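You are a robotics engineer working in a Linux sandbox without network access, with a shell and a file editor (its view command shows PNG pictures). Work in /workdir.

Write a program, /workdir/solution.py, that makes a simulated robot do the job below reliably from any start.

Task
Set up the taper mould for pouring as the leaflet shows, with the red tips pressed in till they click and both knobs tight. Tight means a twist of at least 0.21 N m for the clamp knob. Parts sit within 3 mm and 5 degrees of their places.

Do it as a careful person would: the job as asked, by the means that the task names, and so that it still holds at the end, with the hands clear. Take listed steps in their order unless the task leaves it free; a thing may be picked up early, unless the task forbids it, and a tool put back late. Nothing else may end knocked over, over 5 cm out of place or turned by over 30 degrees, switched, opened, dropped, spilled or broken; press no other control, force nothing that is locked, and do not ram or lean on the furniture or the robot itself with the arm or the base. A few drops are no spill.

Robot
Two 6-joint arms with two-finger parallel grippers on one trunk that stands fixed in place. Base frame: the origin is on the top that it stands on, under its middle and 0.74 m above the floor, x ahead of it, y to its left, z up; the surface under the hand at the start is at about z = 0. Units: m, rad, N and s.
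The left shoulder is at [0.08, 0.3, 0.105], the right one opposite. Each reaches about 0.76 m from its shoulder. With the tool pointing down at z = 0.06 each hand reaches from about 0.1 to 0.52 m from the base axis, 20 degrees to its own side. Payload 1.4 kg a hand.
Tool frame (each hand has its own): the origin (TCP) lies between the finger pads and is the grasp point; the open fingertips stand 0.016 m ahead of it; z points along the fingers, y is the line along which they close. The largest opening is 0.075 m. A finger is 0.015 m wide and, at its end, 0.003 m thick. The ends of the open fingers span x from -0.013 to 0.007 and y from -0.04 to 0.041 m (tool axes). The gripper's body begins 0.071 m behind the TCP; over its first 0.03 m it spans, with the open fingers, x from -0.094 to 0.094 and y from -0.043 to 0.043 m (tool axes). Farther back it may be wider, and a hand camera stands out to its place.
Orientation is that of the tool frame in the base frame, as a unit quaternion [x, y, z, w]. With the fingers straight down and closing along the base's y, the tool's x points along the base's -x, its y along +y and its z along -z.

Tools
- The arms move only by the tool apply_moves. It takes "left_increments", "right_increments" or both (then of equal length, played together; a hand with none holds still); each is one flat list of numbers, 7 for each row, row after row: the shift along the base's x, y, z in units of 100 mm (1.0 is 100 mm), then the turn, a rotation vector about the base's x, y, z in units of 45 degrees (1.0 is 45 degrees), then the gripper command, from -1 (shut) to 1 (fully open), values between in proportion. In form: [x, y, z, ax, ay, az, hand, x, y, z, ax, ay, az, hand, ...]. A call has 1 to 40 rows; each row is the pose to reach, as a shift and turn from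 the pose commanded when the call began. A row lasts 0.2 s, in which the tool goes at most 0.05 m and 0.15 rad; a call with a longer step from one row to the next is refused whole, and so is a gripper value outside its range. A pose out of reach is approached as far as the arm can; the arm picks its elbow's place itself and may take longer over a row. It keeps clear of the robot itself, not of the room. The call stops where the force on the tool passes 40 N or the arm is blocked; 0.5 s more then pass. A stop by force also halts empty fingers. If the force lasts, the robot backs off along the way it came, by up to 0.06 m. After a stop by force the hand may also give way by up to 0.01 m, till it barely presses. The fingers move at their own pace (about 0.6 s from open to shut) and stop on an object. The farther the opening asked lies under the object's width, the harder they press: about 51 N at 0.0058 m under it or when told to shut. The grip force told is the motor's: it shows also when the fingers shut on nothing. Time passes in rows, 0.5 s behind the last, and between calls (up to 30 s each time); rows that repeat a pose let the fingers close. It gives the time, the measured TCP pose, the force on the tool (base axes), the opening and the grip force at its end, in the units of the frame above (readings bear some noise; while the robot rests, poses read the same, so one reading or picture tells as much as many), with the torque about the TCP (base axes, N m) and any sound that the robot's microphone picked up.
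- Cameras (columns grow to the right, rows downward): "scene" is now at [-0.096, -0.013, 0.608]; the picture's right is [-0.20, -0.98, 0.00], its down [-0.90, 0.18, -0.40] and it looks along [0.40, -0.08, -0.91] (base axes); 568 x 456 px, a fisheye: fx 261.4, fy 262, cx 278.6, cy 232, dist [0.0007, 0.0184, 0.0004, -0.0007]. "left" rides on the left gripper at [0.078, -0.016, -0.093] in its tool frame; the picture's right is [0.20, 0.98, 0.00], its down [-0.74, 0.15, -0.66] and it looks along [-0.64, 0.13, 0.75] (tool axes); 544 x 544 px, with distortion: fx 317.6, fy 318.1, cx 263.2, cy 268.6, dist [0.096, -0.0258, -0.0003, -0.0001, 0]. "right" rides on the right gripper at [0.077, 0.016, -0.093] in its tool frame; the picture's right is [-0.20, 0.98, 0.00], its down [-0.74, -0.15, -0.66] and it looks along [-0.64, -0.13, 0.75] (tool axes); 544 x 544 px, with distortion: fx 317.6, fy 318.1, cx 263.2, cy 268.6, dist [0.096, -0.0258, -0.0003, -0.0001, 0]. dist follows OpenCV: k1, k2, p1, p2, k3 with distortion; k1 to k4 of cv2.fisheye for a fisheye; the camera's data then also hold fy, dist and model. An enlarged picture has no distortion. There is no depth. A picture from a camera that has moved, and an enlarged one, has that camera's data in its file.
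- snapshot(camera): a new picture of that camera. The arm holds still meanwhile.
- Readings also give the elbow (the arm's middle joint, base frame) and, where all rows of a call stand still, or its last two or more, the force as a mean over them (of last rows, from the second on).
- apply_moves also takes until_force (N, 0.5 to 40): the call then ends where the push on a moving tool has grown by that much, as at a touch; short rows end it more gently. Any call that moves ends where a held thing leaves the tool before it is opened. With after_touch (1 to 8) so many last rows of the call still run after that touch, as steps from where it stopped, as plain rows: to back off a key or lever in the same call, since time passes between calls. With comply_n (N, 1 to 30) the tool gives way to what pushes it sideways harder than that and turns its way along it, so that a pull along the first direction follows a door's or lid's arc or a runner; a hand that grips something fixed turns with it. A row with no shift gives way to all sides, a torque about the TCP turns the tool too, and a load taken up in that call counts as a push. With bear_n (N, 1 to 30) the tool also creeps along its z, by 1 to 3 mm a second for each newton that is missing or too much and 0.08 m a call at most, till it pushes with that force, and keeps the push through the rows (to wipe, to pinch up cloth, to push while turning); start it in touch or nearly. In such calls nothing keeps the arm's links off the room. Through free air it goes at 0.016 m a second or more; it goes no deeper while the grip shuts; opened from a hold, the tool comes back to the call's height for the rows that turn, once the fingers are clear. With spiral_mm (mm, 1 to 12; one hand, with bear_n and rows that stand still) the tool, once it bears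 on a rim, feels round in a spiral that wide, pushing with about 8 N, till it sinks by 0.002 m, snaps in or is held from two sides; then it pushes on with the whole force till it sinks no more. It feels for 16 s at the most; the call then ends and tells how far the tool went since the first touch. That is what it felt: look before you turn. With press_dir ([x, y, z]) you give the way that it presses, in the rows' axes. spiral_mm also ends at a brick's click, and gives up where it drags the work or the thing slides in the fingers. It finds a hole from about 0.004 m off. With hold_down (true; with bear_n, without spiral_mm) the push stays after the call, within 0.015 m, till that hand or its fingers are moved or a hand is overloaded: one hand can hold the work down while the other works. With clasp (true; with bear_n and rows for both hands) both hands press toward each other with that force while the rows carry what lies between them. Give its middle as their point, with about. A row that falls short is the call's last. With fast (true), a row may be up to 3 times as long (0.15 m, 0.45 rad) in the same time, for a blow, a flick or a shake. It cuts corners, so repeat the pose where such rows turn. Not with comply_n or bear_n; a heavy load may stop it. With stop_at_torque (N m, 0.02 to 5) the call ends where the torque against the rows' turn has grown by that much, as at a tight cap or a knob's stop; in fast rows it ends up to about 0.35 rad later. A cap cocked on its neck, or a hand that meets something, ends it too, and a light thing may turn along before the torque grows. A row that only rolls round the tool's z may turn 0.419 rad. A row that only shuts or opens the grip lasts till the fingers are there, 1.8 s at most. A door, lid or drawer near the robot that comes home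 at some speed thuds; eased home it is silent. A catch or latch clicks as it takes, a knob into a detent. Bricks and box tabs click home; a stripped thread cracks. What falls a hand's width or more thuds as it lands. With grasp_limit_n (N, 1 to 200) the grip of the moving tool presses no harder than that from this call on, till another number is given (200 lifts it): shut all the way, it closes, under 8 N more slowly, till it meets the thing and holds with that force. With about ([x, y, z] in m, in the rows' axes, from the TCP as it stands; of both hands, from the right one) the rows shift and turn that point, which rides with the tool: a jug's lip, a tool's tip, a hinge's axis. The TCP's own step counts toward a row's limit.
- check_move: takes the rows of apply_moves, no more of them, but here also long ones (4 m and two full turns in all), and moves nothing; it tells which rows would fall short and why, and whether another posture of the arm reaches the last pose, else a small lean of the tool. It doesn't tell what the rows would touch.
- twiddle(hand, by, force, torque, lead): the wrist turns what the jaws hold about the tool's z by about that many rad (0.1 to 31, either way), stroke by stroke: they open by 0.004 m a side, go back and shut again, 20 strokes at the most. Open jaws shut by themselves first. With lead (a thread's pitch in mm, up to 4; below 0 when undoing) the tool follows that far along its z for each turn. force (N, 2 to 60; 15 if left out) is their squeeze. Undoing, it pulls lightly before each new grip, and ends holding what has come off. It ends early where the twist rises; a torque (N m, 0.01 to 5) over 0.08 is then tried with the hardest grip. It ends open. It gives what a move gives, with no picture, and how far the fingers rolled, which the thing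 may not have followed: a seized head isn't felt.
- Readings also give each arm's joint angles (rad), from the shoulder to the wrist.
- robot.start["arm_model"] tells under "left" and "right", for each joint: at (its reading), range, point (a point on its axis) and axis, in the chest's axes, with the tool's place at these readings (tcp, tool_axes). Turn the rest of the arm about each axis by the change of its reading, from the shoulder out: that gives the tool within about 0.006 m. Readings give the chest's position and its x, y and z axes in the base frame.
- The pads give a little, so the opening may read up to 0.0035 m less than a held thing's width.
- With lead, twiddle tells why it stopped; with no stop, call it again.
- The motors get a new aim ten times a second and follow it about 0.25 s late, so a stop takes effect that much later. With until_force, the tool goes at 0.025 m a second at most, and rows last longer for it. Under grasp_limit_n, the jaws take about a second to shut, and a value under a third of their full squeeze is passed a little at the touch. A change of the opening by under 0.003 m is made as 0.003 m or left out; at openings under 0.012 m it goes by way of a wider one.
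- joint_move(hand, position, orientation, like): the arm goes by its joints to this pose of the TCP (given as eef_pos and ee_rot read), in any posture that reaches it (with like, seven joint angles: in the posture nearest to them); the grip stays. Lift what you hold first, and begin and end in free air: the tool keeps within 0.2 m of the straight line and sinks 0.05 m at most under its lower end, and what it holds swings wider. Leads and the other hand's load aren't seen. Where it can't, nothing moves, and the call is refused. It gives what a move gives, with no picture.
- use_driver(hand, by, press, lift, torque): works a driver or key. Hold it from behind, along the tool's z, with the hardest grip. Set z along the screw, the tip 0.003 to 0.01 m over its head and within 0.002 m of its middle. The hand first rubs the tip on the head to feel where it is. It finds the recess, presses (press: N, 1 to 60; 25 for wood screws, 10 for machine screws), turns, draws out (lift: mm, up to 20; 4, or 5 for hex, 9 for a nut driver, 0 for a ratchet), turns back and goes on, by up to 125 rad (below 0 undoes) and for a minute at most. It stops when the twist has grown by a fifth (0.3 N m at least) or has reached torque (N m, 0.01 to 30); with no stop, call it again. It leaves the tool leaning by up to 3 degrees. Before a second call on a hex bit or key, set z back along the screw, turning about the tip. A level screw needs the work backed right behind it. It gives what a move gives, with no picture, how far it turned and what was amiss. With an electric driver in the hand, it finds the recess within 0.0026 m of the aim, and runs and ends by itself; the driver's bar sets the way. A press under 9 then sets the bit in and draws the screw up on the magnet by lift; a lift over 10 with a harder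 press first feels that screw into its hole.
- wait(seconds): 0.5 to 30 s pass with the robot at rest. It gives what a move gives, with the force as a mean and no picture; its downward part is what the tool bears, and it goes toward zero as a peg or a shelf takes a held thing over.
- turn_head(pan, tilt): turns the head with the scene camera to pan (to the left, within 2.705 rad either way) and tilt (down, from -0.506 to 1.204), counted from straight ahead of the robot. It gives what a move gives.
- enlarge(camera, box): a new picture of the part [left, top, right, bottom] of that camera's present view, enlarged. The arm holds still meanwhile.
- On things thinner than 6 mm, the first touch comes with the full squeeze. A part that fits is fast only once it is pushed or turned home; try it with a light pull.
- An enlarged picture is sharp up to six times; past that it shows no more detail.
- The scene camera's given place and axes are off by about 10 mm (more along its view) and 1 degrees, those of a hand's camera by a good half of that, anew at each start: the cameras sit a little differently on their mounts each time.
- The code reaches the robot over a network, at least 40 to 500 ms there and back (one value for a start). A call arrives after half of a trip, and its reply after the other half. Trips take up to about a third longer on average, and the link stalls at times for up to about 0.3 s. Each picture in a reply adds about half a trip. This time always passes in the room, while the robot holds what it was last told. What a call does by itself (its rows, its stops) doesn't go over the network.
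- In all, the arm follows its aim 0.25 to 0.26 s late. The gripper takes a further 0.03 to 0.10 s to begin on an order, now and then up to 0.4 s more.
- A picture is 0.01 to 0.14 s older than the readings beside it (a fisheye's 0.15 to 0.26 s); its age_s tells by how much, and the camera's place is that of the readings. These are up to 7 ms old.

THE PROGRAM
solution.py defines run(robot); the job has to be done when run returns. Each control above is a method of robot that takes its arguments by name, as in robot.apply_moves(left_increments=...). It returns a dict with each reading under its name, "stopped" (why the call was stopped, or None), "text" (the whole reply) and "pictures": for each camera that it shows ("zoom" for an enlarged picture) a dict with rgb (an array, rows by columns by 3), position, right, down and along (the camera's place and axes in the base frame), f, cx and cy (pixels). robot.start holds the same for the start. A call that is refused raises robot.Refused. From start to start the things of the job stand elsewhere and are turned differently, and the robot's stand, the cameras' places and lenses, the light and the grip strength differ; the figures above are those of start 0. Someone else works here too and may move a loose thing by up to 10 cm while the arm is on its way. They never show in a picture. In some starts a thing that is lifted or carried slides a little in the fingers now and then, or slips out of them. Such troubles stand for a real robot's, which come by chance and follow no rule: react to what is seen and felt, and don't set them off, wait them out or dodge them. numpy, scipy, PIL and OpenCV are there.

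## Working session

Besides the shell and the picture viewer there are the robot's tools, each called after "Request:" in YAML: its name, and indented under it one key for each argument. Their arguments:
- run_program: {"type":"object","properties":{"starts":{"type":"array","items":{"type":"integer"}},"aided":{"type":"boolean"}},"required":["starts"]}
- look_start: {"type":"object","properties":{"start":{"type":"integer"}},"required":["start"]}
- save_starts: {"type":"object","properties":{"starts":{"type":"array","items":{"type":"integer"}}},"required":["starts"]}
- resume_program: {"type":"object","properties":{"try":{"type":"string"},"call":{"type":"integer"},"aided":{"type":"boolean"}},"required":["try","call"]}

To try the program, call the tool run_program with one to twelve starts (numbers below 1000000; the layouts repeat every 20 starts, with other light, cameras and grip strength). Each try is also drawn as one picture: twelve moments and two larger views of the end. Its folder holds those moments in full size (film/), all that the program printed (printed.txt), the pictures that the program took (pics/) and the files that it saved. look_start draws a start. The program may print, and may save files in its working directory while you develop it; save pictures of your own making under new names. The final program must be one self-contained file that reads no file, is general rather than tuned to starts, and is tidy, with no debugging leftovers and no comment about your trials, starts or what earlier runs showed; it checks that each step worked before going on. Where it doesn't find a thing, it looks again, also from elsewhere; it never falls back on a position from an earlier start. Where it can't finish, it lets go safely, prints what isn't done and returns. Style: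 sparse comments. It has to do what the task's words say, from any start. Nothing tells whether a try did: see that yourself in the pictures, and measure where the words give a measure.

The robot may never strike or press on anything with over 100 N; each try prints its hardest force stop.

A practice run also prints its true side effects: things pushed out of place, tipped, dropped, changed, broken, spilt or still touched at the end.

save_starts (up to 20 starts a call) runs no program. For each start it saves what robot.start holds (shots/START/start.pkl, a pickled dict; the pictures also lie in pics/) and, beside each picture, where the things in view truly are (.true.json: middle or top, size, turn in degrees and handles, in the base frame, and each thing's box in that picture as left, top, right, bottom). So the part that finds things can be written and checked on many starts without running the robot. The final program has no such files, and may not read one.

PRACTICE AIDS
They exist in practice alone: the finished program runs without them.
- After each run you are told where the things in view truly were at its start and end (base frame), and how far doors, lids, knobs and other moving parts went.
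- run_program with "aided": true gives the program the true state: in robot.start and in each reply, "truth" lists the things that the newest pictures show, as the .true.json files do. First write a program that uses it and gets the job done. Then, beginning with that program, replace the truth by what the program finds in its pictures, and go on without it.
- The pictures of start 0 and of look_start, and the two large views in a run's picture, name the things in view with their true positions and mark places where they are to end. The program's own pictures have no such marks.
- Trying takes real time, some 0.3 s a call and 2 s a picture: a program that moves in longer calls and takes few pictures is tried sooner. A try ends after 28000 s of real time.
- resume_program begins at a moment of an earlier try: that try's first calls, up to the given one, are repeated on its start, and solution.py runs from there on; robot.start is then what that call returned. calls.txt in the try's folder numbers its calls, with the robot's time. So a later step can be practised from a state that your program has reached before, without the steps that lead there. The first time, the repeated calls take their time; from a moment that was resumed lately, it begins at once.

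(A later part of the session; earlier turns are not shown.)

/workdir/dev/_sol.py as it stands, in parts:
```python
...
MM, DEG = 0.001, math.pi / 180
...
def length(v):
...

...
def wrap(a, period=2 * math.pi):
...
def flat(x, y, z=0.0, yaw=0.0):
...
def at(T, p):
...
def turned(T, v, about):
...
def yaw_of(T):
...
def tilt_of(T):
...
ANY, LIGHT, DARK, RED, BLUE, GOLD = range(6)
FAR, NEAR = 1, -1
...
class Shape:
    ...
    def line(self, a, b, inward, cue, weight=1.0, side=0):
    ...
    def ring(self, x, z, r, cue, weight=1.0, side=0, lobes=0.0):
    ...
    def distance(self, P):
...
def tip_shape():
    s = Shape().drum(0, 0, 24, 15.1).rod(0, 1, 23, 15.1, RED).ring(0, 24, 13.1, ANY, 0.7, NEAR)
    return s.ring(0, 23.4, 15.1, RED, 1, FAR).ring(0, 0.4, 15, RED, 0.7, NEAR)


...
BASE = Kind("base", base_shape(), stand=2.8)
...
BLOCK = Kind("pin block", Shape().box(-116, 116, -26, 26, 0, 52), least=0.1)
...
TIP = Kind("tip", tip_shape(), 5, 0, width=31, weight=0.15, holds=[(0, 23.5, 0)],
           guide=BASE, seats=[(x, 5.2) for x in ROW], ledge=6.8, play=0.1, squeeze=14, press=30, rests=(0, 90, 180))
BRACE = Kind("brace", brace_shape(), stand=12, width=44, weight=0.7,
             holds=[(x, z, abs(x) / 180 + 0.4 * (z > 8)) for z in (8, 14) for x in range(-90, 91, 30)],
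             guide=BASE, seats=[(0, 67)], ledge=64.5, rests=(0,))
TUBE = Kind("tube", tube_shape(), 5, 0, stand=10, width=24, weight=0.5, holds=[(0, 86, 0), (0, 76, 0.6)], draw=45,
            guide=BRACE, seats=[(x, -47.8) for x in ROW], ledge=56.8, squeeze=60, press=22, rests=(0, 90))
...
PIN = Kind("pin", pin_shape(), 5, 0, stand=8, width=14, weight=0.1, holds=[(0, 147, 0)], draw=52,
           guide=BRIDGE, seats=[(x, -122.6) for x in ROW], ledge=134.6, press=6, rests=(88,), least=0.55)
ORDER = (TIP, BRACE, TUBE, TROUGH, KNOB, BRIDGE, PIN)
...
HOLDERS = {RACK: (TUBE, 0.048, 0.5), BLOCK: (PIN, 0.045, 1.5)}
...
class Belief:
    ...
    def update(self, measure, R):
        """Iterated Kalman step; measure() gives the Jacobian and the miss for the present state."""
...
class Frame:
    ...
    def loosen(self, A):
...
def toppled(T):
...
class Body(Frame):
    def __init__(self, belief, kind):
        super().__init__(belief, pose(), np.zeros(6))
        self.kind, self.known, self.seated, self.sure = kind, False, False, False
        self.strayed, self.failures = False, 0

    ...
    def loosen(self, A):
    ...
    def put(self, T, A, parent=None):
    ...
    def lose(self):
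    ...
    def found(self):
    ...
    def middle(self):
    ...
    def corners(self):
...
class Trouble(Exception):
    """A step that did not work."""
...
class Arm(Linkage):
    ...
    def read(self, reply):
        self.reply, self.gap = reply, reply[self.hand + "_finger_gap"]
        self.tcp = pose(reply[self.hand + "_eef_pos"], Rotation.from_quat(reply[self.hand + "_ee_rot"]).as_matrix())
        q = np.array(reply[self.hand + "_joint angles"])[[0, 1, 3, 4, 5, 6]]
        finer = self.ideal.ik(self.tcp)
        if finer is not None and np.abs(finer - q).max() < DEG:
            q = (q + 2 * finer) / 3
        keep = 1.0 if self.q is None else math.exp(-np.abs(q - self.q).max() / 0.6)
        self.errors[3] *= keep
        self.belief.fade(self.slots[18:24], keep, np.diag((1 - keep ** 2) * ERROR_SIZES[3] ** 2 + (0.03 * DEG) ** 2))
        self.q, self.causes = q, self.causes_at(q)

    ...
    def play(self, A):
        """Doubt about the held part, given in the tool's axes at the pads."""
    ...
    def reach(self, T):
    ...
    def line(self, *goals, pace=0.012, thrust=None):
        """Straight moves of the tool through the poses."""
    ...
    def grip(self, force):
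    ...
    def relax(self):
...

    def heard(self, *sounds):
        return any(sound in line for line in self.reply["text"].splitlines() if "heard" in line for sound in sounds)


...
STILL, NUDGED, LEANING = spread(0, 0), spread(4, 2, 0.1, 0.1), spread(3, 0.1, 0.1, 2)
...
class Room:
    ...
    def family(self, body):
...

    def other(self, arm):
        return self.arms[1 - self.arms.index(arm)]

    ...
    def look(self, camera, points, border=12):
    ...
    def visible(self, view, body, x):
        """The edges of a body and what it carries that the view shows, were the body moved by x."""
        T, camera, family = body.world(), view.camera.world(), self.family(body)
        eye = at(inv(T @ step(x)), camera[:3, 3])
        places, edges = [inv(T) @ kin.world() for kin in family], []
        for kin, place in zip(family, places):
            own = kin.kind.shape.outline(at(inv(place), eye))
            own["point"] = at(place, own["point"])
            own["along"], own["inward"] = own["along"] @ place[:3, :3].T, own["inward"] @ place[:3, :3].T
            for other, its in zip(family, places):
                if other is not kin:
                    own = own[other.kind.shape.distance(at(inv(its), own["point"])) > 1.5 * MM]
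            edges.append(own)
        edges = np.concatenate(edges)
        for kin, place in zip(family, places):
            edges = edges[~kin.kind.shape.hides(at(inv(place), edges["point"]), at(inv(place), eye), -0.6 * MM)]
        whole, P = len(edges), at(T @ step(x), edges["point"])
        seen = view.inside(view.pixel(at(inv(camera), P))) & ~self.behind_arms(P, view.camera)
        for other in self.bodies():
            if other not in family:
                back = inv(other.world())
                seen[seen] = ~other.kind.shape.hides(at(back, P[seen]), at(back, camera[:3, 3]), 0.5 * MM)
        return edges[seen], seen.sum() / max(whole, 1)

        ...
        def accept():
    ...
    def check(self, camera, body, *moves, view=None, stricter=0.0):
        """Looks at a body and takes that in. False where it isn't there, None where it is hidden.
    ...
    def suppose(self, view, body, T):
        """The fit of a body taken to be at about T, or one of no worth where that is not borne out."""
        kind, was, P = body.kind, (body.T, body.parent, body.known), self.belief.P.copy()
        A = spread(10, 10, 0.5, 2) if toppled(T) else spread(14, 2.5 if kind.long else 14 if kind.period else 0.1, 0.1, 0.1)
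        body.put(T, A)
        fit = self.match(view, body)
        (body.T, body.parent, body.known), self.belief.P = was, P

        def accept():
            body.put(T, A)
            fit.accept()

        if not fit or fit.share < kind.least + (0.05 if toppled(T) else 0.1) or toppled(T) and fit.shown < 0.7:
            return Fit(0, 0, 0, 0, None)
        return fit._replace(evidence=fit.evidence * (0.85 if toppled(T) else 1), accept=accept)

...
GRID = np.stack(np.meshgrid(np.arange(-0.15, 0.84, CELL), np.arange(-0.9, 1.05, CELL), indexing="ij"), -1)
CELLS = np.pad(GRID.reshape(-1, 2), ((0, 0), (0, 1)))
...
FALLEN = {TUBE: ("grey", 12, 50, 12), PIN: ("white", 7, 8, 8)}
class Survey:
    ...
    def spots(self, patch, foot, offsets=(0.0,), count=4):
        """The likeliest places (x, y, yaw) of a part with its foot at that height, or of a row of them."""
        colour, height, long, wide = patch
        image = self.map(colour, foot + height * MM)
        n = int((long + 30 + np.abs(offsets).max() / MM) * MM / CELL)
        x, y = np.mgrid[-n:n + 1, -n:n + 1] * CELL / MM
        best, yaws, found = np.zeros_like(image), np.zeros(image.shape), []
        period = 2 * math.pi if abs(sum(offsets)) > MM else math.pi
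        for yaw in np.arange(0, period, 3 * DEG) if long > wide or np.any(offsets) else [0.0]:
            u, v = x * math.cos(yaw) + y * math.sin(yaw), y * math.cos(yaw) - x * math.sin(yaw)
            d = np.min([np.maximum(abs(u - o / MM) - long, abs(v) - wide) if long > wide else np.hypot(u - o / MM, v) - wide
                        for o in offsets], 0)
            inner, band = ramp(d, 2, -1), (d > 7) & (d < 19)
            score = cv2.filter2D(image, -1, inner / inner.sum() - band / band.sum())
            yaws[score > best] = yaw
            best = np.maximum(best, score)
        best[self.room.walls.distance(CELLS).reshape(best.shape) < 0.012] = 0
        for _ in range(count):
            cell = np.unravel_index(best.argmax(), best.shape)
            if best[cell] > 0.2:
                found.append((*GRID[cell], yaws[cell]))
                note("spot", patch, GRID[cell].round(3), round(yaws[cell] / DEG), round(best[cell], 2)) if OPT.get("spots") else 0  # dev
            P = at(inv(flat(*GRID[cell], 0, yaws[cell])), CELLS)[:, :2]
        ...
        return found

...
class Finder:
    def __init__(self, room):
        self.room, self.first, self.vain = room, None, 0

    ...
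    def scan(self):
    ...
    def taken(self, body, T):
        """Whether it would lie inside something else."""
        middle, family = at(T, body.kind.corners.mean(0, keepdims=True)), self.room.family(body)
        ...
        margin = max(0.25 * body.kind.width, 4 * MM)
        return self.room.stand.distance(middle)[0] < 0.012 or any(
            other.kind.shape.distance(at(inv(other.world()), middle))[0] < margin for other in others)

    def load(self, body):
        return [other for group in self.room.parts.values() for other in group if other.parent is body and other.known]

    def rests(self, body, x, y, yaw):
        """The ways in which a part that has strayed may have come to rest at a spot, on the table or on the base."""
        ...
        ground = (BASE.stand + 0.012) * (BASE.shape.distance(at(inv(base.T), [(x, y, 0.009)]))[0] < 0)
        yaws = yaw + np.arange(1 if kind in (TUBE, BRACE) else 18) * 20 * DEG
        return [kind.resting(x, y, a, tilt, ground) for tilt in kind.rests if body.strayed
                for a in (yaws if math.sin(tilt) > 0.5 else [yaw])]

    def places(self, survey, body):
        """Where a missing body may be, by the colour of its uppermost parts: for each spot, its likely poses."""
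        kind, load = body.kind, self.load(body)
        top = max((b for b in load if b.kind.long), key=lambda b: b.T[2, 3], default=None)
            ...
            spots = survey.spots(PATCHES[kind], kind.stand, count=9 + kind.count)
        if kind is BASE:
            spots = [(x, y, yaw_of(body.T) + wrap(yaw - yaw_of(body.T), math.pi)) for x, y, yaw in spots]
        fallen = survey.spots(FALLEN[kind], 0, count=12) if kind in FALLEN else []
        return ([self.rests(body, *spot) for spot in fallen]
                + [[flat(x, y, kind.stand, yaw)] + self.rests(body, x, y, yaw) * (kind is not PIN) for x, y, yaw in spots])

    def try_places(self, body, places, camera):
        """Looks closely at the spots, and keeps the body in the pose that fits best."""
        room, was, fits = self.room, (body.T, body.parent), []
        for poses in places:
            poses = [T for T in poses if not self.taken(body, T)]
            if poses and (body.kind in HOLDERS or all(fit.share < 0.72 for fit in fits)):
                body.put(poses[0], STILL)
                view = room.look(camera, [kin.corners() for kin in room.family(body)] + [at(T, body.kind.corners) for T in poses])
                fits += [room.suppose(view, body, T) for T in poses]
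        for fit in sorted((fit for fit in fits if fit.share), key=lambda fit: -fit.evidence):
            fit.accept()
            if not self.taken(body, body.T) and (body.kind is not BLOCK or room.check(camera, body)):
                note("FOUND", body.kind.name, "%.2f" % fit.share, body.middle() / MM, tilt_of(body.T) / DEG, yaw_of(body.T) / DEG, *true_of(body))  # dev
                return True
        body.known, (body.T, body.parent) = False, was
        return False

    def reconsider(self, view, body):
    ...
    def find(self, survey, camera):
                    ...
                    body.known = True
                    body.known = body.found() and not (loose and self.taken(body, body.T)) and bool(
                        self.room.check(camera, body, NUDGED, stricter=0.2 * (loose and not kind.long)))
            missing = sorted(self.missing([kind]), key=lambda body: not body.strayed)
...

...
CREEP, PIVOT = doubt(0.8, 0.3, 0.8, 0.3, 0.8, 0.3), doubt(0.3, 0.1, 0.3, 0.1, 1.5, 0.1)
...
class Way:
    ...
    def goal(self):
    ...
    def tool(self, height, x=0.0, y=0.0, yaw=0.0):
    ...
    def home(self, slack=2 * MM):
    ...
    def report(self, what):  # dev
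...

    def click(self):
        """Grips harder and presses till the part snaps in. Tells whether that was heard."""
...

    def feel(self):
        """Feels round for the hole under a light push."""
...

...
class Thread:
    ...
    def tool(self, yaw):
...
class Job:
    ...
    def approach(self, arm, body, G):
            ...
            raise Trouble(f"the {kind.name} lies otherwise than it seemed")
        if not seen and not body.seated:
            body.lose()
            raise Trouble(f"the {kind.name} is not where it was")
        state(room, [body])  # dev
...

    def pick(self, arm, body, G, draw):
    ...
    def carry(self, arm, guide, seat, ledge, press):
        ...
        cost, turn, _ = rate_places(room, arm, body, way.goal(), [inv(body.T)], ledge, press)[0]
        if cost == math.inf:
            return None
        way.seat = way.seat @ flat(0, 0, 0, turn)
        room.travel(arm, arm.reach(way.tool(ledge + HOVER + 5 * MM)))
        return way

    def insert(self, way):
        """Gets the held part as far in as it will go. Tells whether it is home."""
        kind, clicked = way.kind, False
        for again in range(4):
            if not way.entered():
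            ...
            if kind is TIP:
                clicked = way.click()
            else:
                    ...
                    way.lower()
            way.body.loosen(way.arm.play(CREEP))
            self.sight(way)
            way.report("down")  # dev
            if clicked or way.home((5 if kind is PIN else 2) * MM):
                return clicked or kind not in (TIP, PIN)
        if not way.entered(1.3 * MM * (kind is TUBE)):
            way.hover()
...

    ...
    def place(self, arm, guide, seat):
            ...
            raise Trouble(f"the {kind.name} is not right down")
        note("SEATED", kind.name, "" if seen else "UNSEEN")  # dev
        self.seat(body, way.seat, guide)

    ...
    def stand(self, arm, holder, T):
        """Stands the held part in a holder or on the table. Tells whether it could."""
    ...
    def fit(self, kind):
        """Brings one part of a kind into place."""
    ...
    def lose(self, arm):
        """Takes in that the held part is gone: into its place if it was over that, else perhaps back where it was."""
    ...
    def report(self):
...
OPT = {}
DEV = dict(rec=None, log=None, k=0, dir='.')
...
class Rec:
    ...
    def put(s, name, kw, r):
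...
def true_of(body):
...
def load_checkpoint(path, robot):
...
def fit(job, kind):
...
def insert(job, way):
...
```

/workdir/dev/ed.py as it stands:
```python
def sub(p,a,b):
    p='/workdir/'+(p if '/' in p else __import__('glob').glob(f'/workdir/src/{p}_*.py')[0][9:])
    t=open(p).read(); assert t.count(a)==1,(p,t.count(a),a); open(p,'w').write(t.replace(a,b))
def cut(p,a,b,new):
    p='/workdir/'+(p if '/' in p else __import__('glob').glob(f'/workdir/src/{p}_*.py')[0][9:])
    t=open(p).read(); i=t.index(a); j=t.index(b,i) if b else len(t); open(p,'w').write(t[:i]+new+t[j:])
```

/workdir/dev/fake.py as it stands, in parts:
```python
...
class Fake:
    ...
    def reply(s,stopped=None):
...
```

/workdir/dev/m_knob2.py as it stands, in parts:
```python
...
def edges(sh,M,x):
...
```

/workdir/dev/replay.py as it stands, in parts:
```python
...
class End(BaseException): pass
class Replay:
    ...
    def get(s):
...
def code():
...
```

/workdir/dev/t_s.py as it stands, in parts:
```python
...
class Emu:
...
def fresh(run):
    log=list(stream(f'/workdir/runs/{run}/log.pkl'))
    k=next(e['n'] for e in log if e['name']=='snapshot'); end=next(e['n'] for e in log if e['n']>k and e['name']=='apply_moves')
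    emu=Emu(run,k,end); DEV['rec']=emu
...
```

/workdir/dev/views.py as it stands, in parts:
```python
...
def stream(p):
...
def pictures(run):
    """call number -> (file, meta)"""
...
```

```bash
cd /workdir/dev && cat replay.py; python3 - <<'E'
from ed import *
sub('2','''.ring(0, 24, 13.1, ANY, 0.7, NEAR)
    return s.ring(0, 23.4, 15.1, RED, 1, FAR).ring''','''.ring(0, 24, 13.1, DARK, 0.7, NEAR)
    return s.ring(0, 23.4, 15.1, RED, 1, FAR).ring(0, 23.4, 15.1, LIGHT, 0.5, NEAR).ring''')
sub('5','''        whole, P = len(edges),''','''        if body.kind is TIP and isinstance(body.parent, Arm):  # the jaws squash it
            squash = np.clip(1 - body.parent.gap / 0.0296, 0, 0.12)
            edges["point"] -= squash * np.outer(edges["point"] @ body.T[1, :3], body.T[1, :3])
        whole, P = len(edges),''')
E
```

```text
"""replay.py RUN: feeds a recorded run's replies to the present code (valid while the calls are the same)"""
import sys,os,glob,shutil; sys.path.insert(0,'/workdir/dev')
import rec,build,cv2
class End(BaseException): pass
class Replay:
    replay=True
    class Refused(Exception): pass
    def __init__(s,run): s.log=rec.load(run); s.k=0; s.start=s.get()
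    def get(s):
        r=dict(s.log[s.k]['r']); r['pictures']={c:dict(p,rgb=cv2.imread(p['file'])[...,::-1].copy()) for c,p in r['pictures'].items() if os.path.exists(p.get('file',''))}; s.k+=1; return r
    def __getattr__(s,name):
        def g(**kw):
            if s.k>=len(s.log) or s.log[s.k]['name']!=name: raise End(f'call {s.k}: {name}')
            return s.get()
        return g
def code():
    import types
    open('/workdir/dev/_sol.py','w').write(build.text(True))
    import _sol; return _sol
if __name__=='__main__':
    S=code(); shutil.rmtree('/workdir/rp',ignore_errors=True); os.makedirs('/workdir/rp'); S.DEV['dir']='/workdir/rp'
    for a in sys.argv[2:]: exec(a,S.__dict__)
    try: S.run(Replay(sys.argv[1]))
    except End as e: print('replay ended at',e)
```

```bash
cd /workdir/dev && python3 - <<'E'
from ed import *
sub('4','''        self.reply, self.gap = reply, reply[self.hand + "_finger_gap"]
''','''        self.reply, self.gap = reply, reply[self.hand + "_finger_gap"]
        if self.held:
            self.held.clicks += any("heard" in line and ("snap" in line or "click" in line) for line in reply["text"].splitlines())
''')
cut('4','''

    def heard(''',None,'\n')
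sub('3','self.strayed, self.failures = False, 0','self.strayed, self.failures, self.clicks = False, 0, 0')
cut('7','''    def click(self):''','''    def feel(''','''    def click(self, rock):
        """Grips harder and presses till the part snaps in; one that may be cocked is also rocked."""
        arm, before = self.arm, self.body.clicks
        tilts = [3 * DEG * np.array([math.cos(a), math.sin(a), 0]) for a in np.arange(17) * math.pi / 8]
        cone = [turned(self.tool(0), tilt, self.goal()[:3, 3]) for tilt in tilts]
        arm.grip(30)
        for share, poses in [(0.4, []), (0.62, []), (0.82, []), (1.0, [])] + [(0.82, cone)] * rock:
            ran = arm.line(*poses, self.tool(0), thrust=share * self.press)
            self.report("  press %.0f" % (share * self.press))  # dev
            if self.body.clicks > before or not ran:
                break
        arm.relax()
        arm.grip(self.kind.squeeze)

''')
sub('7','''        kind, clicked = way.kind, False
''','''        kind, body, clicks = way.kind, way.body, way.body.clicks
''')
sub('7','clicked = way.click()','way.click(rock=again > 0)')
sub('7','''            way.body.loosen(way.arm.play(CREEP))''','''            body.loosen(way.arm.play(CREEP))''')
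sub('7','''            if clicked or way.home((5 if kind is PIN else 2) * MM):
                return clicked or kind not in (TIP, PIN)
''','''            if kind is TIP and body.clicks > clicks:
                return True
            if way.home((5 if kind is PIN else 2) * MM) and (kind is not TIP or body.clicks):
                return kind not in (TIP, PIN)
''')
sub('7','''        note("SEATED"''','''        if kind is TIP and not body.clicks and not body.failures:
            raise Trouble("the tip has not clicked")
        note("SEATED"''')
E
cat > t_v.py <<'E'
"""t_v.py KIND RUN...: replays each fit of a kind from its checkpoint with the present code, as far as the calls agree"""
from replay import *
from views import *
S=code(); globals().update({k:v for k,v in S.__dict__.items() if not k.startswith('__')}); DEV['dir']='/workdir/rp'; OPT['draw']=False
class Feed:
    class Refused(Exception): pass
    def __init__(s,run):
        s.log=list(stream(f'/workdir/runs/{run}/log.pkl')); s.pics=pictures(run); s.truth=[]; s.t=0
    def __getattr__(s,name):
        if name.startswith('__'): raise AttributeError(name)
        def g(**kw):
            if name=='check_move' and s.log[s.n+1]['name']!=name: return dict(text='')
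            while name!='check_move' and s.log[s.n+1]['name']=='check_move': s.n+=1
            e=s.log[s.n+1]
            if e['name']!=name or name=='enlarge' and e['kw']['camera']!=kw['camera']: raise End(f'{s.n}: {name}')
            s.n+=1; r=dict(e['r']); t=r.get('truth')
            if t: s.truth=t['things'] if isinstance(t,dict) else t
            if name=='enlarge': p,meta=s.pics[s.n]; r['pictures']=dict(zoom=dict(meta,rgb=cv2.imread(p)[...,::-1].copy()))
            return r
        return g
def modern(job):
    for a in job.room.arms: a.adrift=False; a.errand=None; a.keep_up=a.anchor=lambda *x:0
    for g in job.room.parts.values():
        for b in g: b.clicks=getattr(b,'clicks',0)
    return job
if __name__=='__main__':
    kind=next(k for k in ORDER if k.name==sys.argv[1]); S.trace=lambda *a:0
    for run in sys.argv[2:]:
        feed=Feed(run); DEV['rec']=feed; out=[]
        for cp in sorted(glob.glob(f'/workdir/runs/{run}/cp*.pkl')):
            job=modern(load_checkpoint(cp,feed)); feed.n=int(cp[-8:-4])
            if next((k for k in ORDER if not all(b.seated for b in job.room.parts[k])),None) is not kind: continue
            def note(*a):
                if a[0]=='in hand': out.append('| hand %.1f'%a[2][1])
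                if a[0] in ('hover','  land','released'): out.append('%s %.1f/%s'%(a[0].strip()[:3],length(a[2][:2]),a[-1] if 'true' in [str(x) for x in a] else '?'))
            S.note=note
            try: job.fit(kind)
            except (End,Trouble) as e: out.append('END' if isinstance(e,End) else 'T')
        print(run,*out,flush=True)
E
python3 t_v.py tip 034_start70 038_start84 038_start91 038_start92 038_start93 038_start98
```

```text
034_start70 | hand 0.3 hov 0.9/1 lan 0.6/1 rel 0.9/2 T | hand 0.6 hov 0.7/? lan 0.8/? rel 1.3/? | hand 1.0 T | hand 0.4 hov 0.1/? lan 0.2/? rel 0.4/?
038_start84 | hand 1.0 T | hand 1.2 hov 0.5/? lan 0.4/? rel 0.7/? | hand 0.8 hov 0.2/? lan 0.4/? rel 1.0/? | hand 1.1 hov 0.3/1 lan 0.6/1 rel 1.2/0 T | hand -0.4 T | hand 1.2 hov 3.5/? lan 3.1/? rel 2.8/? | hand -1.0 hov 2.0/? END
038_start91 END | hand 0.6 hov 6.3/7 lan 1.6/2 END | hand 5.0 END | hand 1.0 hov 3.3/4 lan 3.4/4 rel 1.5/3 | hand -0.3 T | hand 0.4 hov 0.6/? lan 0.2/? rel 1.4/?
038_start92 | hand 1.6 | hand 1.5 hov 5.3/7 lan 3.0/2 rel 2.3/0 | hand 0.9 hov 0.4/? lan 5.7/? END | hand 1.4 hov 3.8/? lan 3.4/? rel 2.0/? | hand 1.3 hov 0.5/1 lan 0.3/1 rel 0.7/1 T
038_start93 | hand 1.3 T | hand 1.0 hov 5.2/? lan 5.3/? rel 3.8/? | hand 1.2 hov 0.4/? lan 5.3/? rel 1.3/? | hand 1.1 T | hand 0.6 T END END
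038_start98 | hand 0.9 hov 0.6/1 lan 0.5/1 rel 1.3/1 | hand 0.9 hov 0.2/? lan 0.3/? rel 1.1/? | hand 0.8 T END | hand 0.7 | hand 1.0 T | hand 0.1 hov 2.3/5 END
```

```bash
cd /workdir/dev && sed -i "s/else 'T')/else 'T('+str(e)[4:22]+')')/" t_v.py && python3 t_v.py tip 034_start70 038_start84 038_start93
```

```text
034_start70 | hand 0.3 hov 0.9/1 lan 0.6/1 rel 0.9/2 T(tip is not gripped) | hand 0.6 hov 0.7/? lan 0.8/? rel 1.3/? | hand 1.0 T(arm was held up) | hand 0.4 hov 0.1/? lan 0.2/? rel 0.4/?
038_start84 | hand 1.0 T(arm was held up) | hand 1.2 hov 0.5/? lan 0.4/? rel 0.7/? | hand 0.8 hov 0.2/? lan 0.4/? rel 1.0/? | hand 1.1 hov 0.3/1 lan 0.6/1 rel 1.2/0 T(arm was held up) | hand -0.4 T(arm was held up) | hand 1.2 hov 3.5/? lan 3.1/? rel 2.8/? | hand -1.0 hov 2.0/? END
038_start93 | hand 1.3 T(arm was held up) | hand 1.0 hov 5.2/? lan 5.3/? rel 3.8/? | hand 1.2 hov 0.4/? lan 5.3/? rel 1.3/? | hand 1.1 T(arm was held up) | hand 0.6 T(arm was held up) END END
```

```bash
cd /workdir && awk -F'[][ ]' '$2>=490 && $2<=532' runs/038_start91/notes.txt | grep -v "travel" | cut -c1-150 | grep -v "share=0.[0-4]" | tail -32; ls runs/038_start91/cp0[45]*; grep -n "LAYING\|FOUND\|LOST" runs/038_start9[1-9]/notes.txt | awk -F'[][ ]' '$2>110' | cut -c6-170 | head -50
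```

```text
[490 830s]   see#318 left tube n=42 shown=0.49 share=0.78 chi=1 [ 0.4 -0.4  0.3] [0.1 0.5 0. ]
[490 830s] released [ 0.4 -0.3  0.5] [0.1 0.4 0.2] F [-0.3, -0.8, -1.0] Mz 0.02 gap 32.0  true [0.287, -0.07, 0.072] [0.022, 0.122] 0
[490 830s] SEATED tube 
[494 830s] #### LAYING tube left 14.66159549371458 [0.18 0.08] -120.00000000000004 lean 75
[496 839s]     tube [349.  171.7  59.5] yaw 90.2 tilt 0.3 sd [0.6 0.4 0.2] true [342. 181.  60.] -88.0 0
[498 842s] at grip [ 0.36 -0.6   0.34]
[499 844s] shut 23.0 55.5
[501 847s]   see#324 left tube n=46 shown=0.70 share=0.56 chi=1 [ 0.2 -0.3  0.1] [-0.4  0.1  0. ]
[501 847s]   see#325 left tube n=45 shown=0.68 share=0.54 chi=1 [ 0.1 -0.3  0.1] [-0.4  0.1  0. ]
[501 847s]   see#326 left tube n=47 shown=0.70 share=0.57 chi=1 [-0.1 -0.6  0.1] [-0.6  0.4  0. ]
[501 847s] in hand [0.76 0.04 1.01] [ 0.17  0.27 -0.25] gap 23.0 true [0.341, 0.181, 0.106] [0.056, 0.156] 0
[514 866s]   see#328 scene tube n=63 shown=1.00 share=0.55 chi=1 [-0.5 -0.2 -0.9] [0.3 0.6 0. ]
[522 866s]   see#339 scene tube n=86 shown=1.00 share=0.72 chi=2 [ 0.3 -3.3  8.7] [ 1.5 -0.4 -0. ]
[528 866s]   see#354 scene tube n=87 shown=1.00 share=0.50 chi=14 [ -1.1   5.6 -36.5] [1.  1.2 0. ]
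[531 866s] FOUND tube 0.72 [-141.29  265.42   12.02] 89.60157764733512 -0.9795136246006962
[531 866s] ==== PLAN tube left cost inf lean 54 -0.08
runs/038_start91/cp0425.pkl
runs/038_start91/cp0456.pkl
runs/038_start91/cp0490.pkl
runs/038_start91/cp0504.pkl
038_start91/notes.txt:635:[494 830s] #### LAYING tube left 14.66159549371458 [0.18 0.08] -120.00000000000004 lean 75
038_start91/notes.txt:688:[531 866s] FOUND tube 0.72 [-141.29  265.42   12.02] 89.60157764733512 -0.9795136246006962
038_start94/notes.txt:363:[306 300s] FOUND tip 0.96 [238.83 319.72  15.17] 88.80510156662358 -140.3826032070849
038_start94/notes.txt:426:[404 349s] FOUND tip 1.00 [163.9  -76.38  12.05] 179.3729117019948 179.86251774472464
038_start94/notes.txt:505:[515 459s] FOUND tip 0.93 [ 113.17 -125.86   15.27] 87.9603030633696 -165.1965474899286
038_start94/notes.txt:571:[562 509s] FOUND tip 0.90 [ 239.54 -331.13   12.  ] 0.006557800033380124 3.013674925562732e-07
038_start94/notes.txt:678:[688 615s] FOUND tip 1.00 [206.66 -84.02  15.22] 88.32486248462178 98.30366628828735
038_start94/notes.txt:739:[728 660s] FOUND tip 0.99 [156.85 -41.61  12.  ] 0.012893915200841042 -4.556428519434726e-07
038_start95/notes.txt:929:[552 660s] FOUND knob 0.69 [ 133.28 -123.19   12.25] 0.014249636065477286 -11.014377597447975
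038_start97/notes.txt:1089:[834 1287s] FOUND knob 0.69 [ 137.61 -331.67   14.06] 67.26341628410637 -1.5143170448354628
038_start98/notes.txt:760:[641 989s] #### LAYING knob right 6.75490306343368 [ 0.36 -0.34] 90.0 lean 46
038_start98/notes.txt:1064:[671 1020s] FOUND knob 0.68 [160.11 -51.99  30.33] 93.23298322090976 -96.33728367534495
038_start99/notes.txt:1172:[956 1769s] FOUND pin block 0.28 [457.88 164.36  26.  ] 0.01605402690579974 -85.32927839105523
038_start99/notes.txt:1368:[1078 1946s] FOUND pin 0.99 [250.99  69.18   5.87] 88.6997789570969 -39.919994699974595 true [0.246, 0.068, 0.005] [-0.008, 0.017] 88
038_start99/notes.txt:1526:[1089 1946s] FOUND pin 0.75 [-225.33  426.06    4.5 ] 87.66094814343504 -2.12929398894215
038_start99/notes.txt:1650:[1097 1946s] FOUND pin 0.74 [-180.67 -305.35    4.96] 87.98091765481139 89.77794541889845
038_start99/notes.txt:1772:[1105 1946s] FOUND pin 0.83 [-179.36 -178.4     4.75] 87.78883573294787 -89.09702738199009
038_start99/notes.txt:1917:[1115 1946s] FOUND pin 0.72 [-114.09  333.99    4.56] 87.62264502087599 88.6059849024159
038_start99/notes.txt:2081:[1166 2079s] FOUND pin 0.83 [-178.69 -165.71    4.62] 87.62699794054672 -90.86919052100755
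038_start99/notes.txt:2228:[1176 2079s] FOUND pin 0.72 [-114.24  333.61    4.78] 87.6096730468157 86.32143521303529
038_start99/notes.txt:2410:[1202 2079s] FOUND pin 0.65 [749.53 568.11   4.12] 86.91168694488361 -99.29146122966695
038_start99/notes.txt:2606:[1233 2184s] FOUND pin 0.72 [-114.2   333.83    4.79] 87.6331524800129 86.36860676293253
038_start99/notes.txt:2727:[1241 2184s] FOUND pin 0.92 [-178.67 -165.38    4.7 ] 87.70594059754697 -90.7357515468217
038_start99/notes.txt:2888:[1270 2260s] FOUND pin 0.74 [-178.15 -165.94    4.47] 87.56956549642214 -88.34033946937163
038_start99/notes.txt:3012:[1278 2260s] FOUND pin 0.88 [-178.07 -305.9     5.03] 88.02847468581001 89.36889969175313
038_start99/notes.txt:3215:[1311 2325s] FOUND pin 0.74 [-225.95  424.38    4.97] 88.0463121835906 -1.2055493106135446
038_start99/notes.txt:3338:[1319 2325s] FOUND pin 0.72 [-178.   -306.12    5.03] 88.03775079800732 89.35644783338763
038_start99/notes.txt:3518:[1345 2325s] FOUND pin 0.71 [-114.5   333.3     4.65] 87.68147941234561 93.08187906930323
```

```bash
cd /workdir/dev && python3 - <<'E'
from ed import *
sub('5','''    def other(self, arm):''','''    def out_of_bounds(self, P):
        """Which points are off the table or beyond both arms' reach."""
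        far = np.min([length(P - arm.mount[:3, 3]) for arm in self.arms], 0) > 0.68
        return far | (P[:, 0] < -0.07) | (self.walls.distance(P) < 0.012)

    def other(self, arm):''')
sub('6','best[self.room.walls.distance(CELLS).reshape(best.shape) < 0.012] = 0','best[self.room.out_of_bounds(CELLS).reshape(best.shape)] = 0')
sub('6','''        """Whether it would lie inside something else."""''','''        """Whether it would lie out of bounds or inside something else."""''')
sub('6','''        return self.room.stand.distance(middle)[0] < 0.012 or any(''','''        return self.room.out_of_bounds(middle)[0] or self.room.stand.distance(middle)[0] < 0.012 or any(''')
E
cat > t_s2.py <<'E'
"""t_s2.py RUN cp a b kind: lists the candidates of a search"""
from t_s import *
from t_v import modern
def setup(run,cp,a,b):
    emu=Emu(run,a,b); DEV['rec']=emu; emu.n=a
    job=modern(load_checkpoint(f'/workdir/runs/{run}/cp{cp:04d}.pkl',emu))
    last=[e for e in emu.log if e['n']<=emu.looks[0]['n'] and e['name']=='apply_moves'][-1]['r']
    for arm in job.room.arms: arm.held=None; arm.read(last)
    return job,emu
CASES=[('038_start91',504,505,531,'tube'),('038_start98',653,654,671,'knob')]
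if __name__=='__main__':
  for run,cp,a,b,name in CASES:
    job,emu=setup(run,cp,a,b); room=job.room; S.trace=lambda *a:0
    S.note=lambda *a: print(*a[:1],*a[2:]) if a[0] in('spot','FOUND') else 0; OPT['spots']=True
    sup=Room.suppose
    def suppose(s,view,body,T):
        m=Room.match; got=[]
        def match(*a,**k): f=m(*a,**k); got.append(f); return f
        Room.match=match; f=sup(s,view,body,T); Room.match=m
        g=got[0]
        if g and g.share>.45: print('    ',at(T,body.kind.core)[:2],'tilt %.0f share %.2f ev %.1f shown %.2f'%(tilt_of(T)/DEG,g.share,g.evidence,g.shown))
        return f
    Room.suppose=suppose
    print(run); sv=job.finder.scan(); job.finder.find(sv,room.scene); Room.suppose=sup
E
python3 t_s2.py 2>&1 | awk '/^    /{n++; if(n>5) next} !/^    /{n=0} {print}' | head -70
```

```text
038_start91
spot [ 0.14 -0.03] 0 0.99
spot [ 0.28 -0.37] 0 0.9
spot [ 0.1  -0.27] 0 0.83
spot [0.45 0.07] 0 0.78
spot [ 0.18 -0.65] 0 0.76
spot [0.43 0.01] 0 0.75
spot [0.11 0.28] 0 0.68
spot [0.3 0. ] 0 0.67
spot [ 0.01 -0.28] 0 0.67
spot [0.3  0.04] 0 0.65
spot [ 0.3  -0.08] 0 0.63
spot [ 0.22 -0.65] 0 0.63
spot [ 0.45 -0.07] 0 0.62
spot [ 0.3  -0.04] 0 0.62
spot [0.16 0.04] 60 0.96
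spot [ 0.26 -0.06] 90 0.75
spot [0.26 0.01] 90 0.69
spot [ 0.26 -0.15] 90 0.66
spot [0.26 0.08] 87 0.65
spot [0.12 0.31] 39 0.65
spot [ 0.34 -0.55] 120 0.61
spot [ 0.03 -0.31] 87 0.6
spot [0.45 0.3 ] 126 0.6
spot [0.47 0.2 ] 90 0.58
spot [ 0.28 -0.44] 120 0.58
spot [0.45 0.06] 63 0.57
     [0.16 0.04] tilt 90 share 0.55 ev 3.2 shown 1.00
     [0.12 0.31] tilt 90 share 0.50 ev 0.0 shown 0.38
FOUND 0.55 [155.97  41.    12.  ] 90.62824765656035 -120.16326952673013 true [0.153, 0.046, 0.012] [-0.003, 0.027] 90
038_start98
spot [ 0.36 -0.33] 0 0.9
spot [0.28 0.35] 0 0.78
spot [ 0.01 -0.34] 0 0.62
spot [0.13 0.32] 0 0.59
spot [0.15 0.11] 0 0.58
spot [0.15 0.07] 0 0.58
spot [0.16 0.19] 0 0.58
spot [0.16 0.15] 0 0.57
spot [0.17 0.28] 0 0.57
spot [ 0.15 -0.02] 0 0.56
spot [0.07 0.21] 0 0.52
     [ 0.36 -0.33] tilt 0 share 0.54 ev 4.6 shown 0.85
     [ 0.36 -0.33] tilt 0 share 0.54 ev 4.6 shown 0.85
     [ 0.36 -0.33] tilt 66 share 0.53 ev 3.4 shown 0.85
     [ 0.36 -0.33] tilt 66 share 0.46 ev -6.2 shown 0.98
     [ 0.36 -0.33] tilt 66 share 0.52 ev 2.3 shown 0.92
FOUND 0.68 [160.11 -51.99  30.33] 93.23298322090976 -96.33728367534495
```

```bash
cd /workdir && awk -F'[][ ]' '$2>=660 && $2<=671' runs/038_start98/notes.txt | grep "see#" | awk '{print $1,$3,$8,$9}' | sed 's/share=//' | sort -k1,1 -k3,3r | awk '$1!=p{print; p=$1}' | head -12; python3 - <<'E'
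import sys; sys.path.insert(0,'dev')
from views import *
p=pictures('038_start98'); print([ (n,os.path.basename(p[n][0])) for n in p if 660<=n<=671][:5])
E
```

```text
[663 see#393 0.68 chi=4
[664 see#430 0.47 chi=26
[665 see#437 0.76 chi=4
[666 see#488 0.71 chi=14
[667 see#527 0.78 chi=12
[668 see#545 0.84 chi=23
[669 see#585 0.77 chi=12
[670 see#592 0.64 chi=3
[671 see#640 0.82 chi=11
[(660, '715_zoom.png'), (661, '716_zoom.png'), (662, '717_zoom.png'), (663, '718_zoom.png'), (664, '720_zoom.png')]
```

```bash
cd /workdir && awk -F'[][ ]' '$2>=662 && $2<=663' runs/038_start98/notes.txt | grep "see#" | awk '{print $1,$3,$6,$7,$8,$9}' | sed 's/share=//' | sort -k5,5r | head -4;  python3 mont.py /tmp/m.png 3 420 runs/038_start98/pics/717_zoom.png runs/038_start98/pics/718_zoom.png runs/038_start98/see0393.jpg runs/038_start91/see0328.jpg runs/038_start98/see0437.jpg runs/038_start98/see0545.jpg
```

```text
[663 see#393 n=63 shown=0.88 0.68 chi=4
[663 see#391 n=69 shown=0.93 0.61 chi=1
[663 see#368 n=74 shown=0.75 0.57 chi=3
[663 see#381 n=91 shown=0.83 0.57 chi=2
```

View /tmp/m.png

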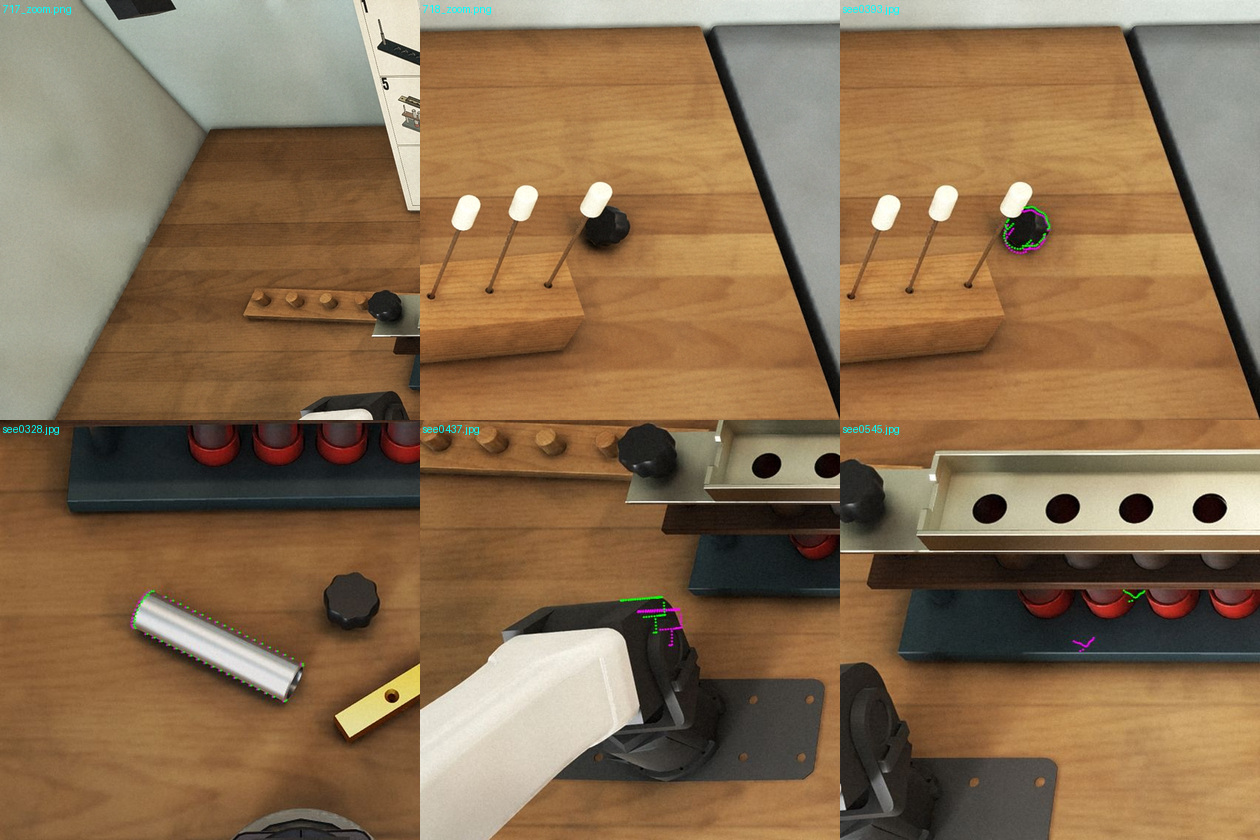

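```bash
cd /workdir/dev && python3 - <<'E'
from ed import *
sub('6','''        """The likeliest places (x, y, yaw) of a part''','''        """The likeliest places (score, x, y, yaw) of a part''')
sub('6','found.append((*GRID[cell], yaws[cell]))','found.append((best[cell], *GRID[cell], yaws[cell]))')
sub('6','self.room, self.first, self.vain = room, None, 0','self.room, self.first, self.vain, self.shunned = room, None, 0, []')
sub('6','''    def load(self, body):''','''    def shun(self, body):
        """Forgets a body whose place is not borne out; other places are preferred from now on."""
        self.shunned += [at(body.T, body.kind.core)[:2]] * (body.parent is None)
        body.lose()

    def doubtful(self, point):
        return any(length(point[:2] - other) < 0.025 for other in self.shunned)

    def load(self, body):''')
sub('6','''        yaws = yaw + np.arange(1 if kind in (TUBE, BRACE) else 18) * 20 * DEG
''','''        yaws = yaw + np.arange(0, 6.28, math.pi if kind is TUBE else 20 * DEG)
''')
cut('6','''        """Where a missing body may be''','''        kind, load''','''        """Where a missing body may be, by the colour of its uppermost parts: each spot's score and likely poses."""
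''')
cut('6','''        if kind is BASE:
            spots = [(x, y''','''        body.known, (body.T, body.parent) = False, was''','''        if kind is BASE:
            spots = [(score, x, y, yaw_of(body.T) + wrap(yaw - yaw_of(body.T), math.pi)) for score, x, y, yaw in spots]
        fallen = survey.spots(FALLEN[kind], 0, count=12) if kind in FALLEN else []
        places = [(spot, self.rests(body, *spot[1:])) for spot in fallen]
        places += [(spot, [flat(*spot[1:3], kind.stand, spot[3])] + self.rests(body, *spot[1:]) * (kind is not PIN)) for spot in spots]
        return sorted(((spot[0] - 0.35 * self.doubtful(np.array(spot[1:])), poses) for spot, poses in places), key=lambda place: -place[0])

    def try_places(self, body, places, camera):
        """Looks closely at the spots, and keeps the body in the pose that fits best by colour and by edges."""
        room, was, rated = self.room, (body.T, body.parent), []
        for score, poses in places:
            poses = [T for T in poses if not self.taken(body, T)]
            if poses and (body.kind in HOLDERS or all(fit.share < 0.72 for _, fit in rated)):
                body.put(poses[0], STILL)
                view = room.look(camera, [kin.corners() for kin in room.family(body)] + [at(T, body.kind.corners) for T in poses])
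                fits = sorted((room.suppose(view, body, T) for T in poses), key=lambda fit: -fit.evidence)
                rated += [(score + fits[0].share, fit) for fit in fits if fit.share]
        for _, fit in sorted(rated, key=lambda rating: -rating[0]):
            fit.accept()
            if not self.taken(body, body.T) and (body.kind is not BLOCK or room.check(camera, body)):
                note("FOUND", body.kind.name, "%.2f" % fit.share, body.middle() / MM, tilt_of(body.T) / DEG, yaw_of(body.T) / DEG, *true_of(body))  # dev
                return True
''')
sub('6','''                fits = sorted((room.suppose(view, body, T) for T in poses), key=lambda fit: -fit.evidence)
                rated += [(score + fits[0].share, fit) for fit in fits if fit.share]
''','''                fits = [room.suppose(view, body, T) for T in poses]
                fits = sorted((fit for fit in fits if fit.share), key=lambda fit: -fit.evidence)
                rated += [(score + fits[0].share, fit) for fit in fits]
''')
sub('6','''                    body.known = body.found() and not (loose and self.taken(body, body.T)) and bool(
                        self.room.check(camera, body, NUDGED, stricter=0.2 * (loose and not kind.long)))''','''                    unlikely = loose and (self.taken(body, body.T) or self.doubtful(at(body.T, kind.core)))
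                    body.known = body.found() and not unlikely and bool(
                        self.room.check(camera, body, NUDGED, stricter=0.2 * (loose and not kind.long)))''')
sub('5','''        if not fit or fit.share < kind.least + (0.05 if toppled(T) else 0.1) or toppled(T) and fit.shown < 0.7:
''','''        least = kind.least + (0.1 if not toppled(T) else -0.05 if kind is TUBE else 0.05)
        if not fit or fit.share < least or toppled(T) and fit.shown < 0.7:
''')
sub('7','''        if not seen and not body.seated:
            body.lose()
''','''        if not seen and not body.seated:
            self.finder.shun(body)
''')
sub('7','''        if cost == math.inf:
            raise Trouble(f"the {kind.name} is out of reach")
        self.pick(''','''        if cost == math.inf:
            if body.strayed and body.parent is None:
                self.finder.shun(body)
            raise Trouble(f"the {kind.name} is out of reach")
        self.pick(''')
E
sed -i 's/    for g in job.room.parts.values():/    job.finder.shunned=getattr(job.finder,"shunned",[])\n    for g in job.room.parts.values():/' t_v.py
python3 t_s2.py 2>&1 | grep -v "^spot\|^    " ; sleep 8; python3 t_s.py 038_start{80,82,84,88,91,92,93,94,95,97,98,99} 034_start{69,70,72,73,76} 033_start{41,43,45,46,47} | cut -c1-230
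```

```text
038_start91
FOUND 0.69 [156.31  41.51  12.08] 89.14211590944016 -120.13969863412663 true [0.153, 0.046, 0.012] [-0.003, 0.027] 90
038_start98
FOUND 0.68 [ 356.89 -324.08   15.22] 88.64100079130458 -8.525419908809017
038_start80 26 26 8s bas 0.97 pin 0.98 tub 0.98 tro 0.99 bra 0.86 bri 0.95 tip 0.92 tip 0.99 tip 0.97 tip 0.88 tip 0.95 kno 0.79 kno 0.87 MISSING []
038_start82 27 27 7s bas 0.96 pin 0.98 tub 0.96 tro 0.98 bra 0.78 bri 0.99 tip 0.88 tip 0.91 tip 0.99 tip 0.97 tip 1.00 kno 0.81 kno 0.79 MISSING []
038_start84 27 29 9s bas 0.95 pin 0.99 tub 0.88 tro 0.95 bra 0.80 bri 0.99 tip 0.94 tip 0.96 tip 0.99 tip 0.98 tip 0.96 kno 0.75 kno 0.78 MISSING []
038_start88 27 27 10s pin 0.96 tub 0.87 tro 0.96 bra 0.80 bri 0.86 tip 0.93 tip 0.96 tip 0.93 tip 0.92 tip 1.00 kno 0.79 kno 0.82 MISSING ['base']
038_start91 26 26 10s bas 0.97 pin 0.98 tub 0.96 tro 0.98 bra 0.81 bri 0.93 tip 0.97 tip 0.76 tip 0.91 tip 0.88 tip 1.00 kno 0.76 kno 0.85 MISSING []
038_start92 26 26 10s bas 0.97 pin 0.85 tub 0.95 tro 0.97 bra 0.80 bri 0.95 tip 1.00 tip 0.99 tip 0.97 tip 0.99 kno 0.80 kno 0.79 MISSING ['tip']
038_start93 27 26 10s bas 0.96 pin 0.98 tub 0.91 tro 0.94 bra 0.83 bri 0.92 tip 1.00 tip 0.98 tip 0.96 tip 0.96 kno 0.72 kno 0.77 MISSING ['tip']
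038_start94 27 27 10s bas 0.95 pin 0.97 tub 0.95 tro 0.98 bra 0.84 bri 0.88 tip 0.98 tip 0.95 tip 1.00 tip 0.94 tip 0.96 kno 0.75 kno 0.79 MISSING []
038_start95 27 28 10s bas 0.97 pin 0.98 tub 0.88 tro 0.98 bra 0.86 bri 0.91 tip 0.99 tip 1.00 tip 0.98 tip 0.98 kno 0.76 kno 0.71 MISSING ['tip']
038_start97 26 26 9s bas 0.97 pin 0.71 tub 0.94 tro 0.99 bra 0.80 bri 0.89 tip 0.89 tip 1.00 tip 0.99 tip 0.98 kno 0.82 kno 0.80 MISSING ['tip']
038_start98 26 26 10s bas 0.95 pin 0.50 tub 0.94 tro 0.93 bra 0.82 bri 0.94 tip 0.84 tip 0.96 tip 0.90 tip 0.96 kno 0.78 kno 0.77 MISSING ['tip']
038_start99 27 27 8s bas 0.99 pin 0.95 tub 0.84 tro 0.97 bra 0.86 bri 0.91 tip 0.99 tip 0.96 tip 0.97 tip 0.96 kno 0.76 kno 0.74 MISSING ['tip']
034_start69 26 26 8s bas 0.96 pin 0.97 tub 0.92 tro 0.97 bra 0.83 bri 0.88 tip 0.93 tip 0.96 tip 0.98 tip 0.98 tip 0.99 kno 0.83 kno 0.81 MISSING []
034_start70 26 26 10s bas 0.98 pin 0.95 tub 0.86 tro 0.94 bra 0.90 bri 0.94 tip 0.92 tip 0.99 tip 0.97 tip 0.97 tip 0.98 kno 0.79 kno 0.75 MISSING []
034_start72 28 28 10s bas 0.96 pin 0.89 tub 0.91 tro 0.92 bra 0.82 bri 0.87 tip 0.97 tip 0.99 tip 0.99 tip 0.99 kno 0.80 kno 0.80 MISSING ['tip']
034_start73 27 26 9s bas 0.95 pin 0.99 tub 0.88 tro 0.91 bra 0.85 bri 0.93 tip 0.99 tip 0.91 tip 0.96 tip 0.95 tip 1.00 kno 0.73 kno 0.77 MISSING []
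034_start76 27 27 7s bas 0.98 pin 0.99 tub 0.93 tro 0.98 bra 0.92 bri 0.87 tip 0.98 tip 0.98 tip 0.98 tip 1.00 tip 0.91 kno 0.78 kno 0.86 MISSING []
033_start41 26 21 8s bas 0.99 pin 0.68 tub 0.96 tro 0.94 bra 0.87 bri 0.95 tip 0.93 tip 1.00 tip 0.98 tip 0.98 tip 0.94 kno 0.75 kno 0.78 MISSING []
033_start43 26 21 10s bas 0.97 pin 0.98 tub 0.95 tro 0.98 bra 0.83 bri 0.95 tip 0.92 tip 0.99 tip 0.96 tip 0.96 tip 0.98 kno 0.81 kno 0.82 MISSING []
033_start45 26 21 10s bas 0.97 pin 0.98 tub 0.98 tro 0.95 bra 0.86 bri 0.92 tip 0.96 tip 0.90 tip 0.97 tip 0.98 tip 1.00 kno 0.83 kno 0.80 MISSING []
033_start46 27 23 10s pin 1.00 tub 0.97 tro 0.92 bra 0.87 bri 0.91 tip 0.93 tip 0.99 tip 0.97 tip 1.00 tip 0.62 kno 0.78 kno 0.84 MISSING ['base']
033_start47 26 21 10s bas 0.94 pin 0.98 tub 0.98 tro 0.98 bra 0.82 bri 0.93 tip 0.98 tip 0.95 tip 0.98 tip 1.00 tip 0.98 kno 0.76 kno 0.86 MISSING []
```

```bash
cd /workdir && for r in 038_start88 033_start46 038_start92 038_start97 038_start98; do echo -n "$r: "; grep "FOUND\|==== PLAN" runs/$r/notes.txt | awk '/PLAN/{exit} {printf "%s:%s %s  ", substr($1,2), substr($4,1,3), ($5~/^[01]\./)?$5:$6}'; echo; done; awk -F'[][ ]' '$2<=32' runs/038_start88/notes.txt | grep " base " | cut -c1-130 | head
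```

```text
038_start88: 16:pin 0.97  19:tub 0.88  22:tro 0.96  23:bra 0.80  24:bri 0.86  25:tip 0.92  26:tip 0.98  27:tip 0.92  28:tip 0.96  29:tip 0.97  30:kno 0.79  31:kno 0.82  65:bas 0.93  
033_start46: 
038_start92: 13:bas 0.97  17:pin 0.86  20:tub 0.96  22:tro 0.97  23:bra 0.79  24:bri 0.95  25:tip 1.00  26:tip 1.00  27:tip 0.98  28:tip 1.00  29:kno 0.80  30:kno 0.79  77:tip 0.86  
038_start97: 13:bas 0.97  17:pin 0.71  20:tub 0.95  22:tro 0.99  23:bra 0.80  24:bri 0.89  25:tip 0.97  26:tip 1.00  27:tip 1.00  28:tip 0.98  29:kno 0.82  30:kno 0.80  75:tip 0.81  
038_start98: 13:bas 0.95  17:pin 0.50  20:tub 0.95  21:tro 0.93  22:bra 0.83  23:bri 0.94  24:tip 0.86  25:tip 0.96  26:tip 0.94  27:tip 1.00  29:kno 0.77  30:kno 0.74  41:tip 0.74  
```

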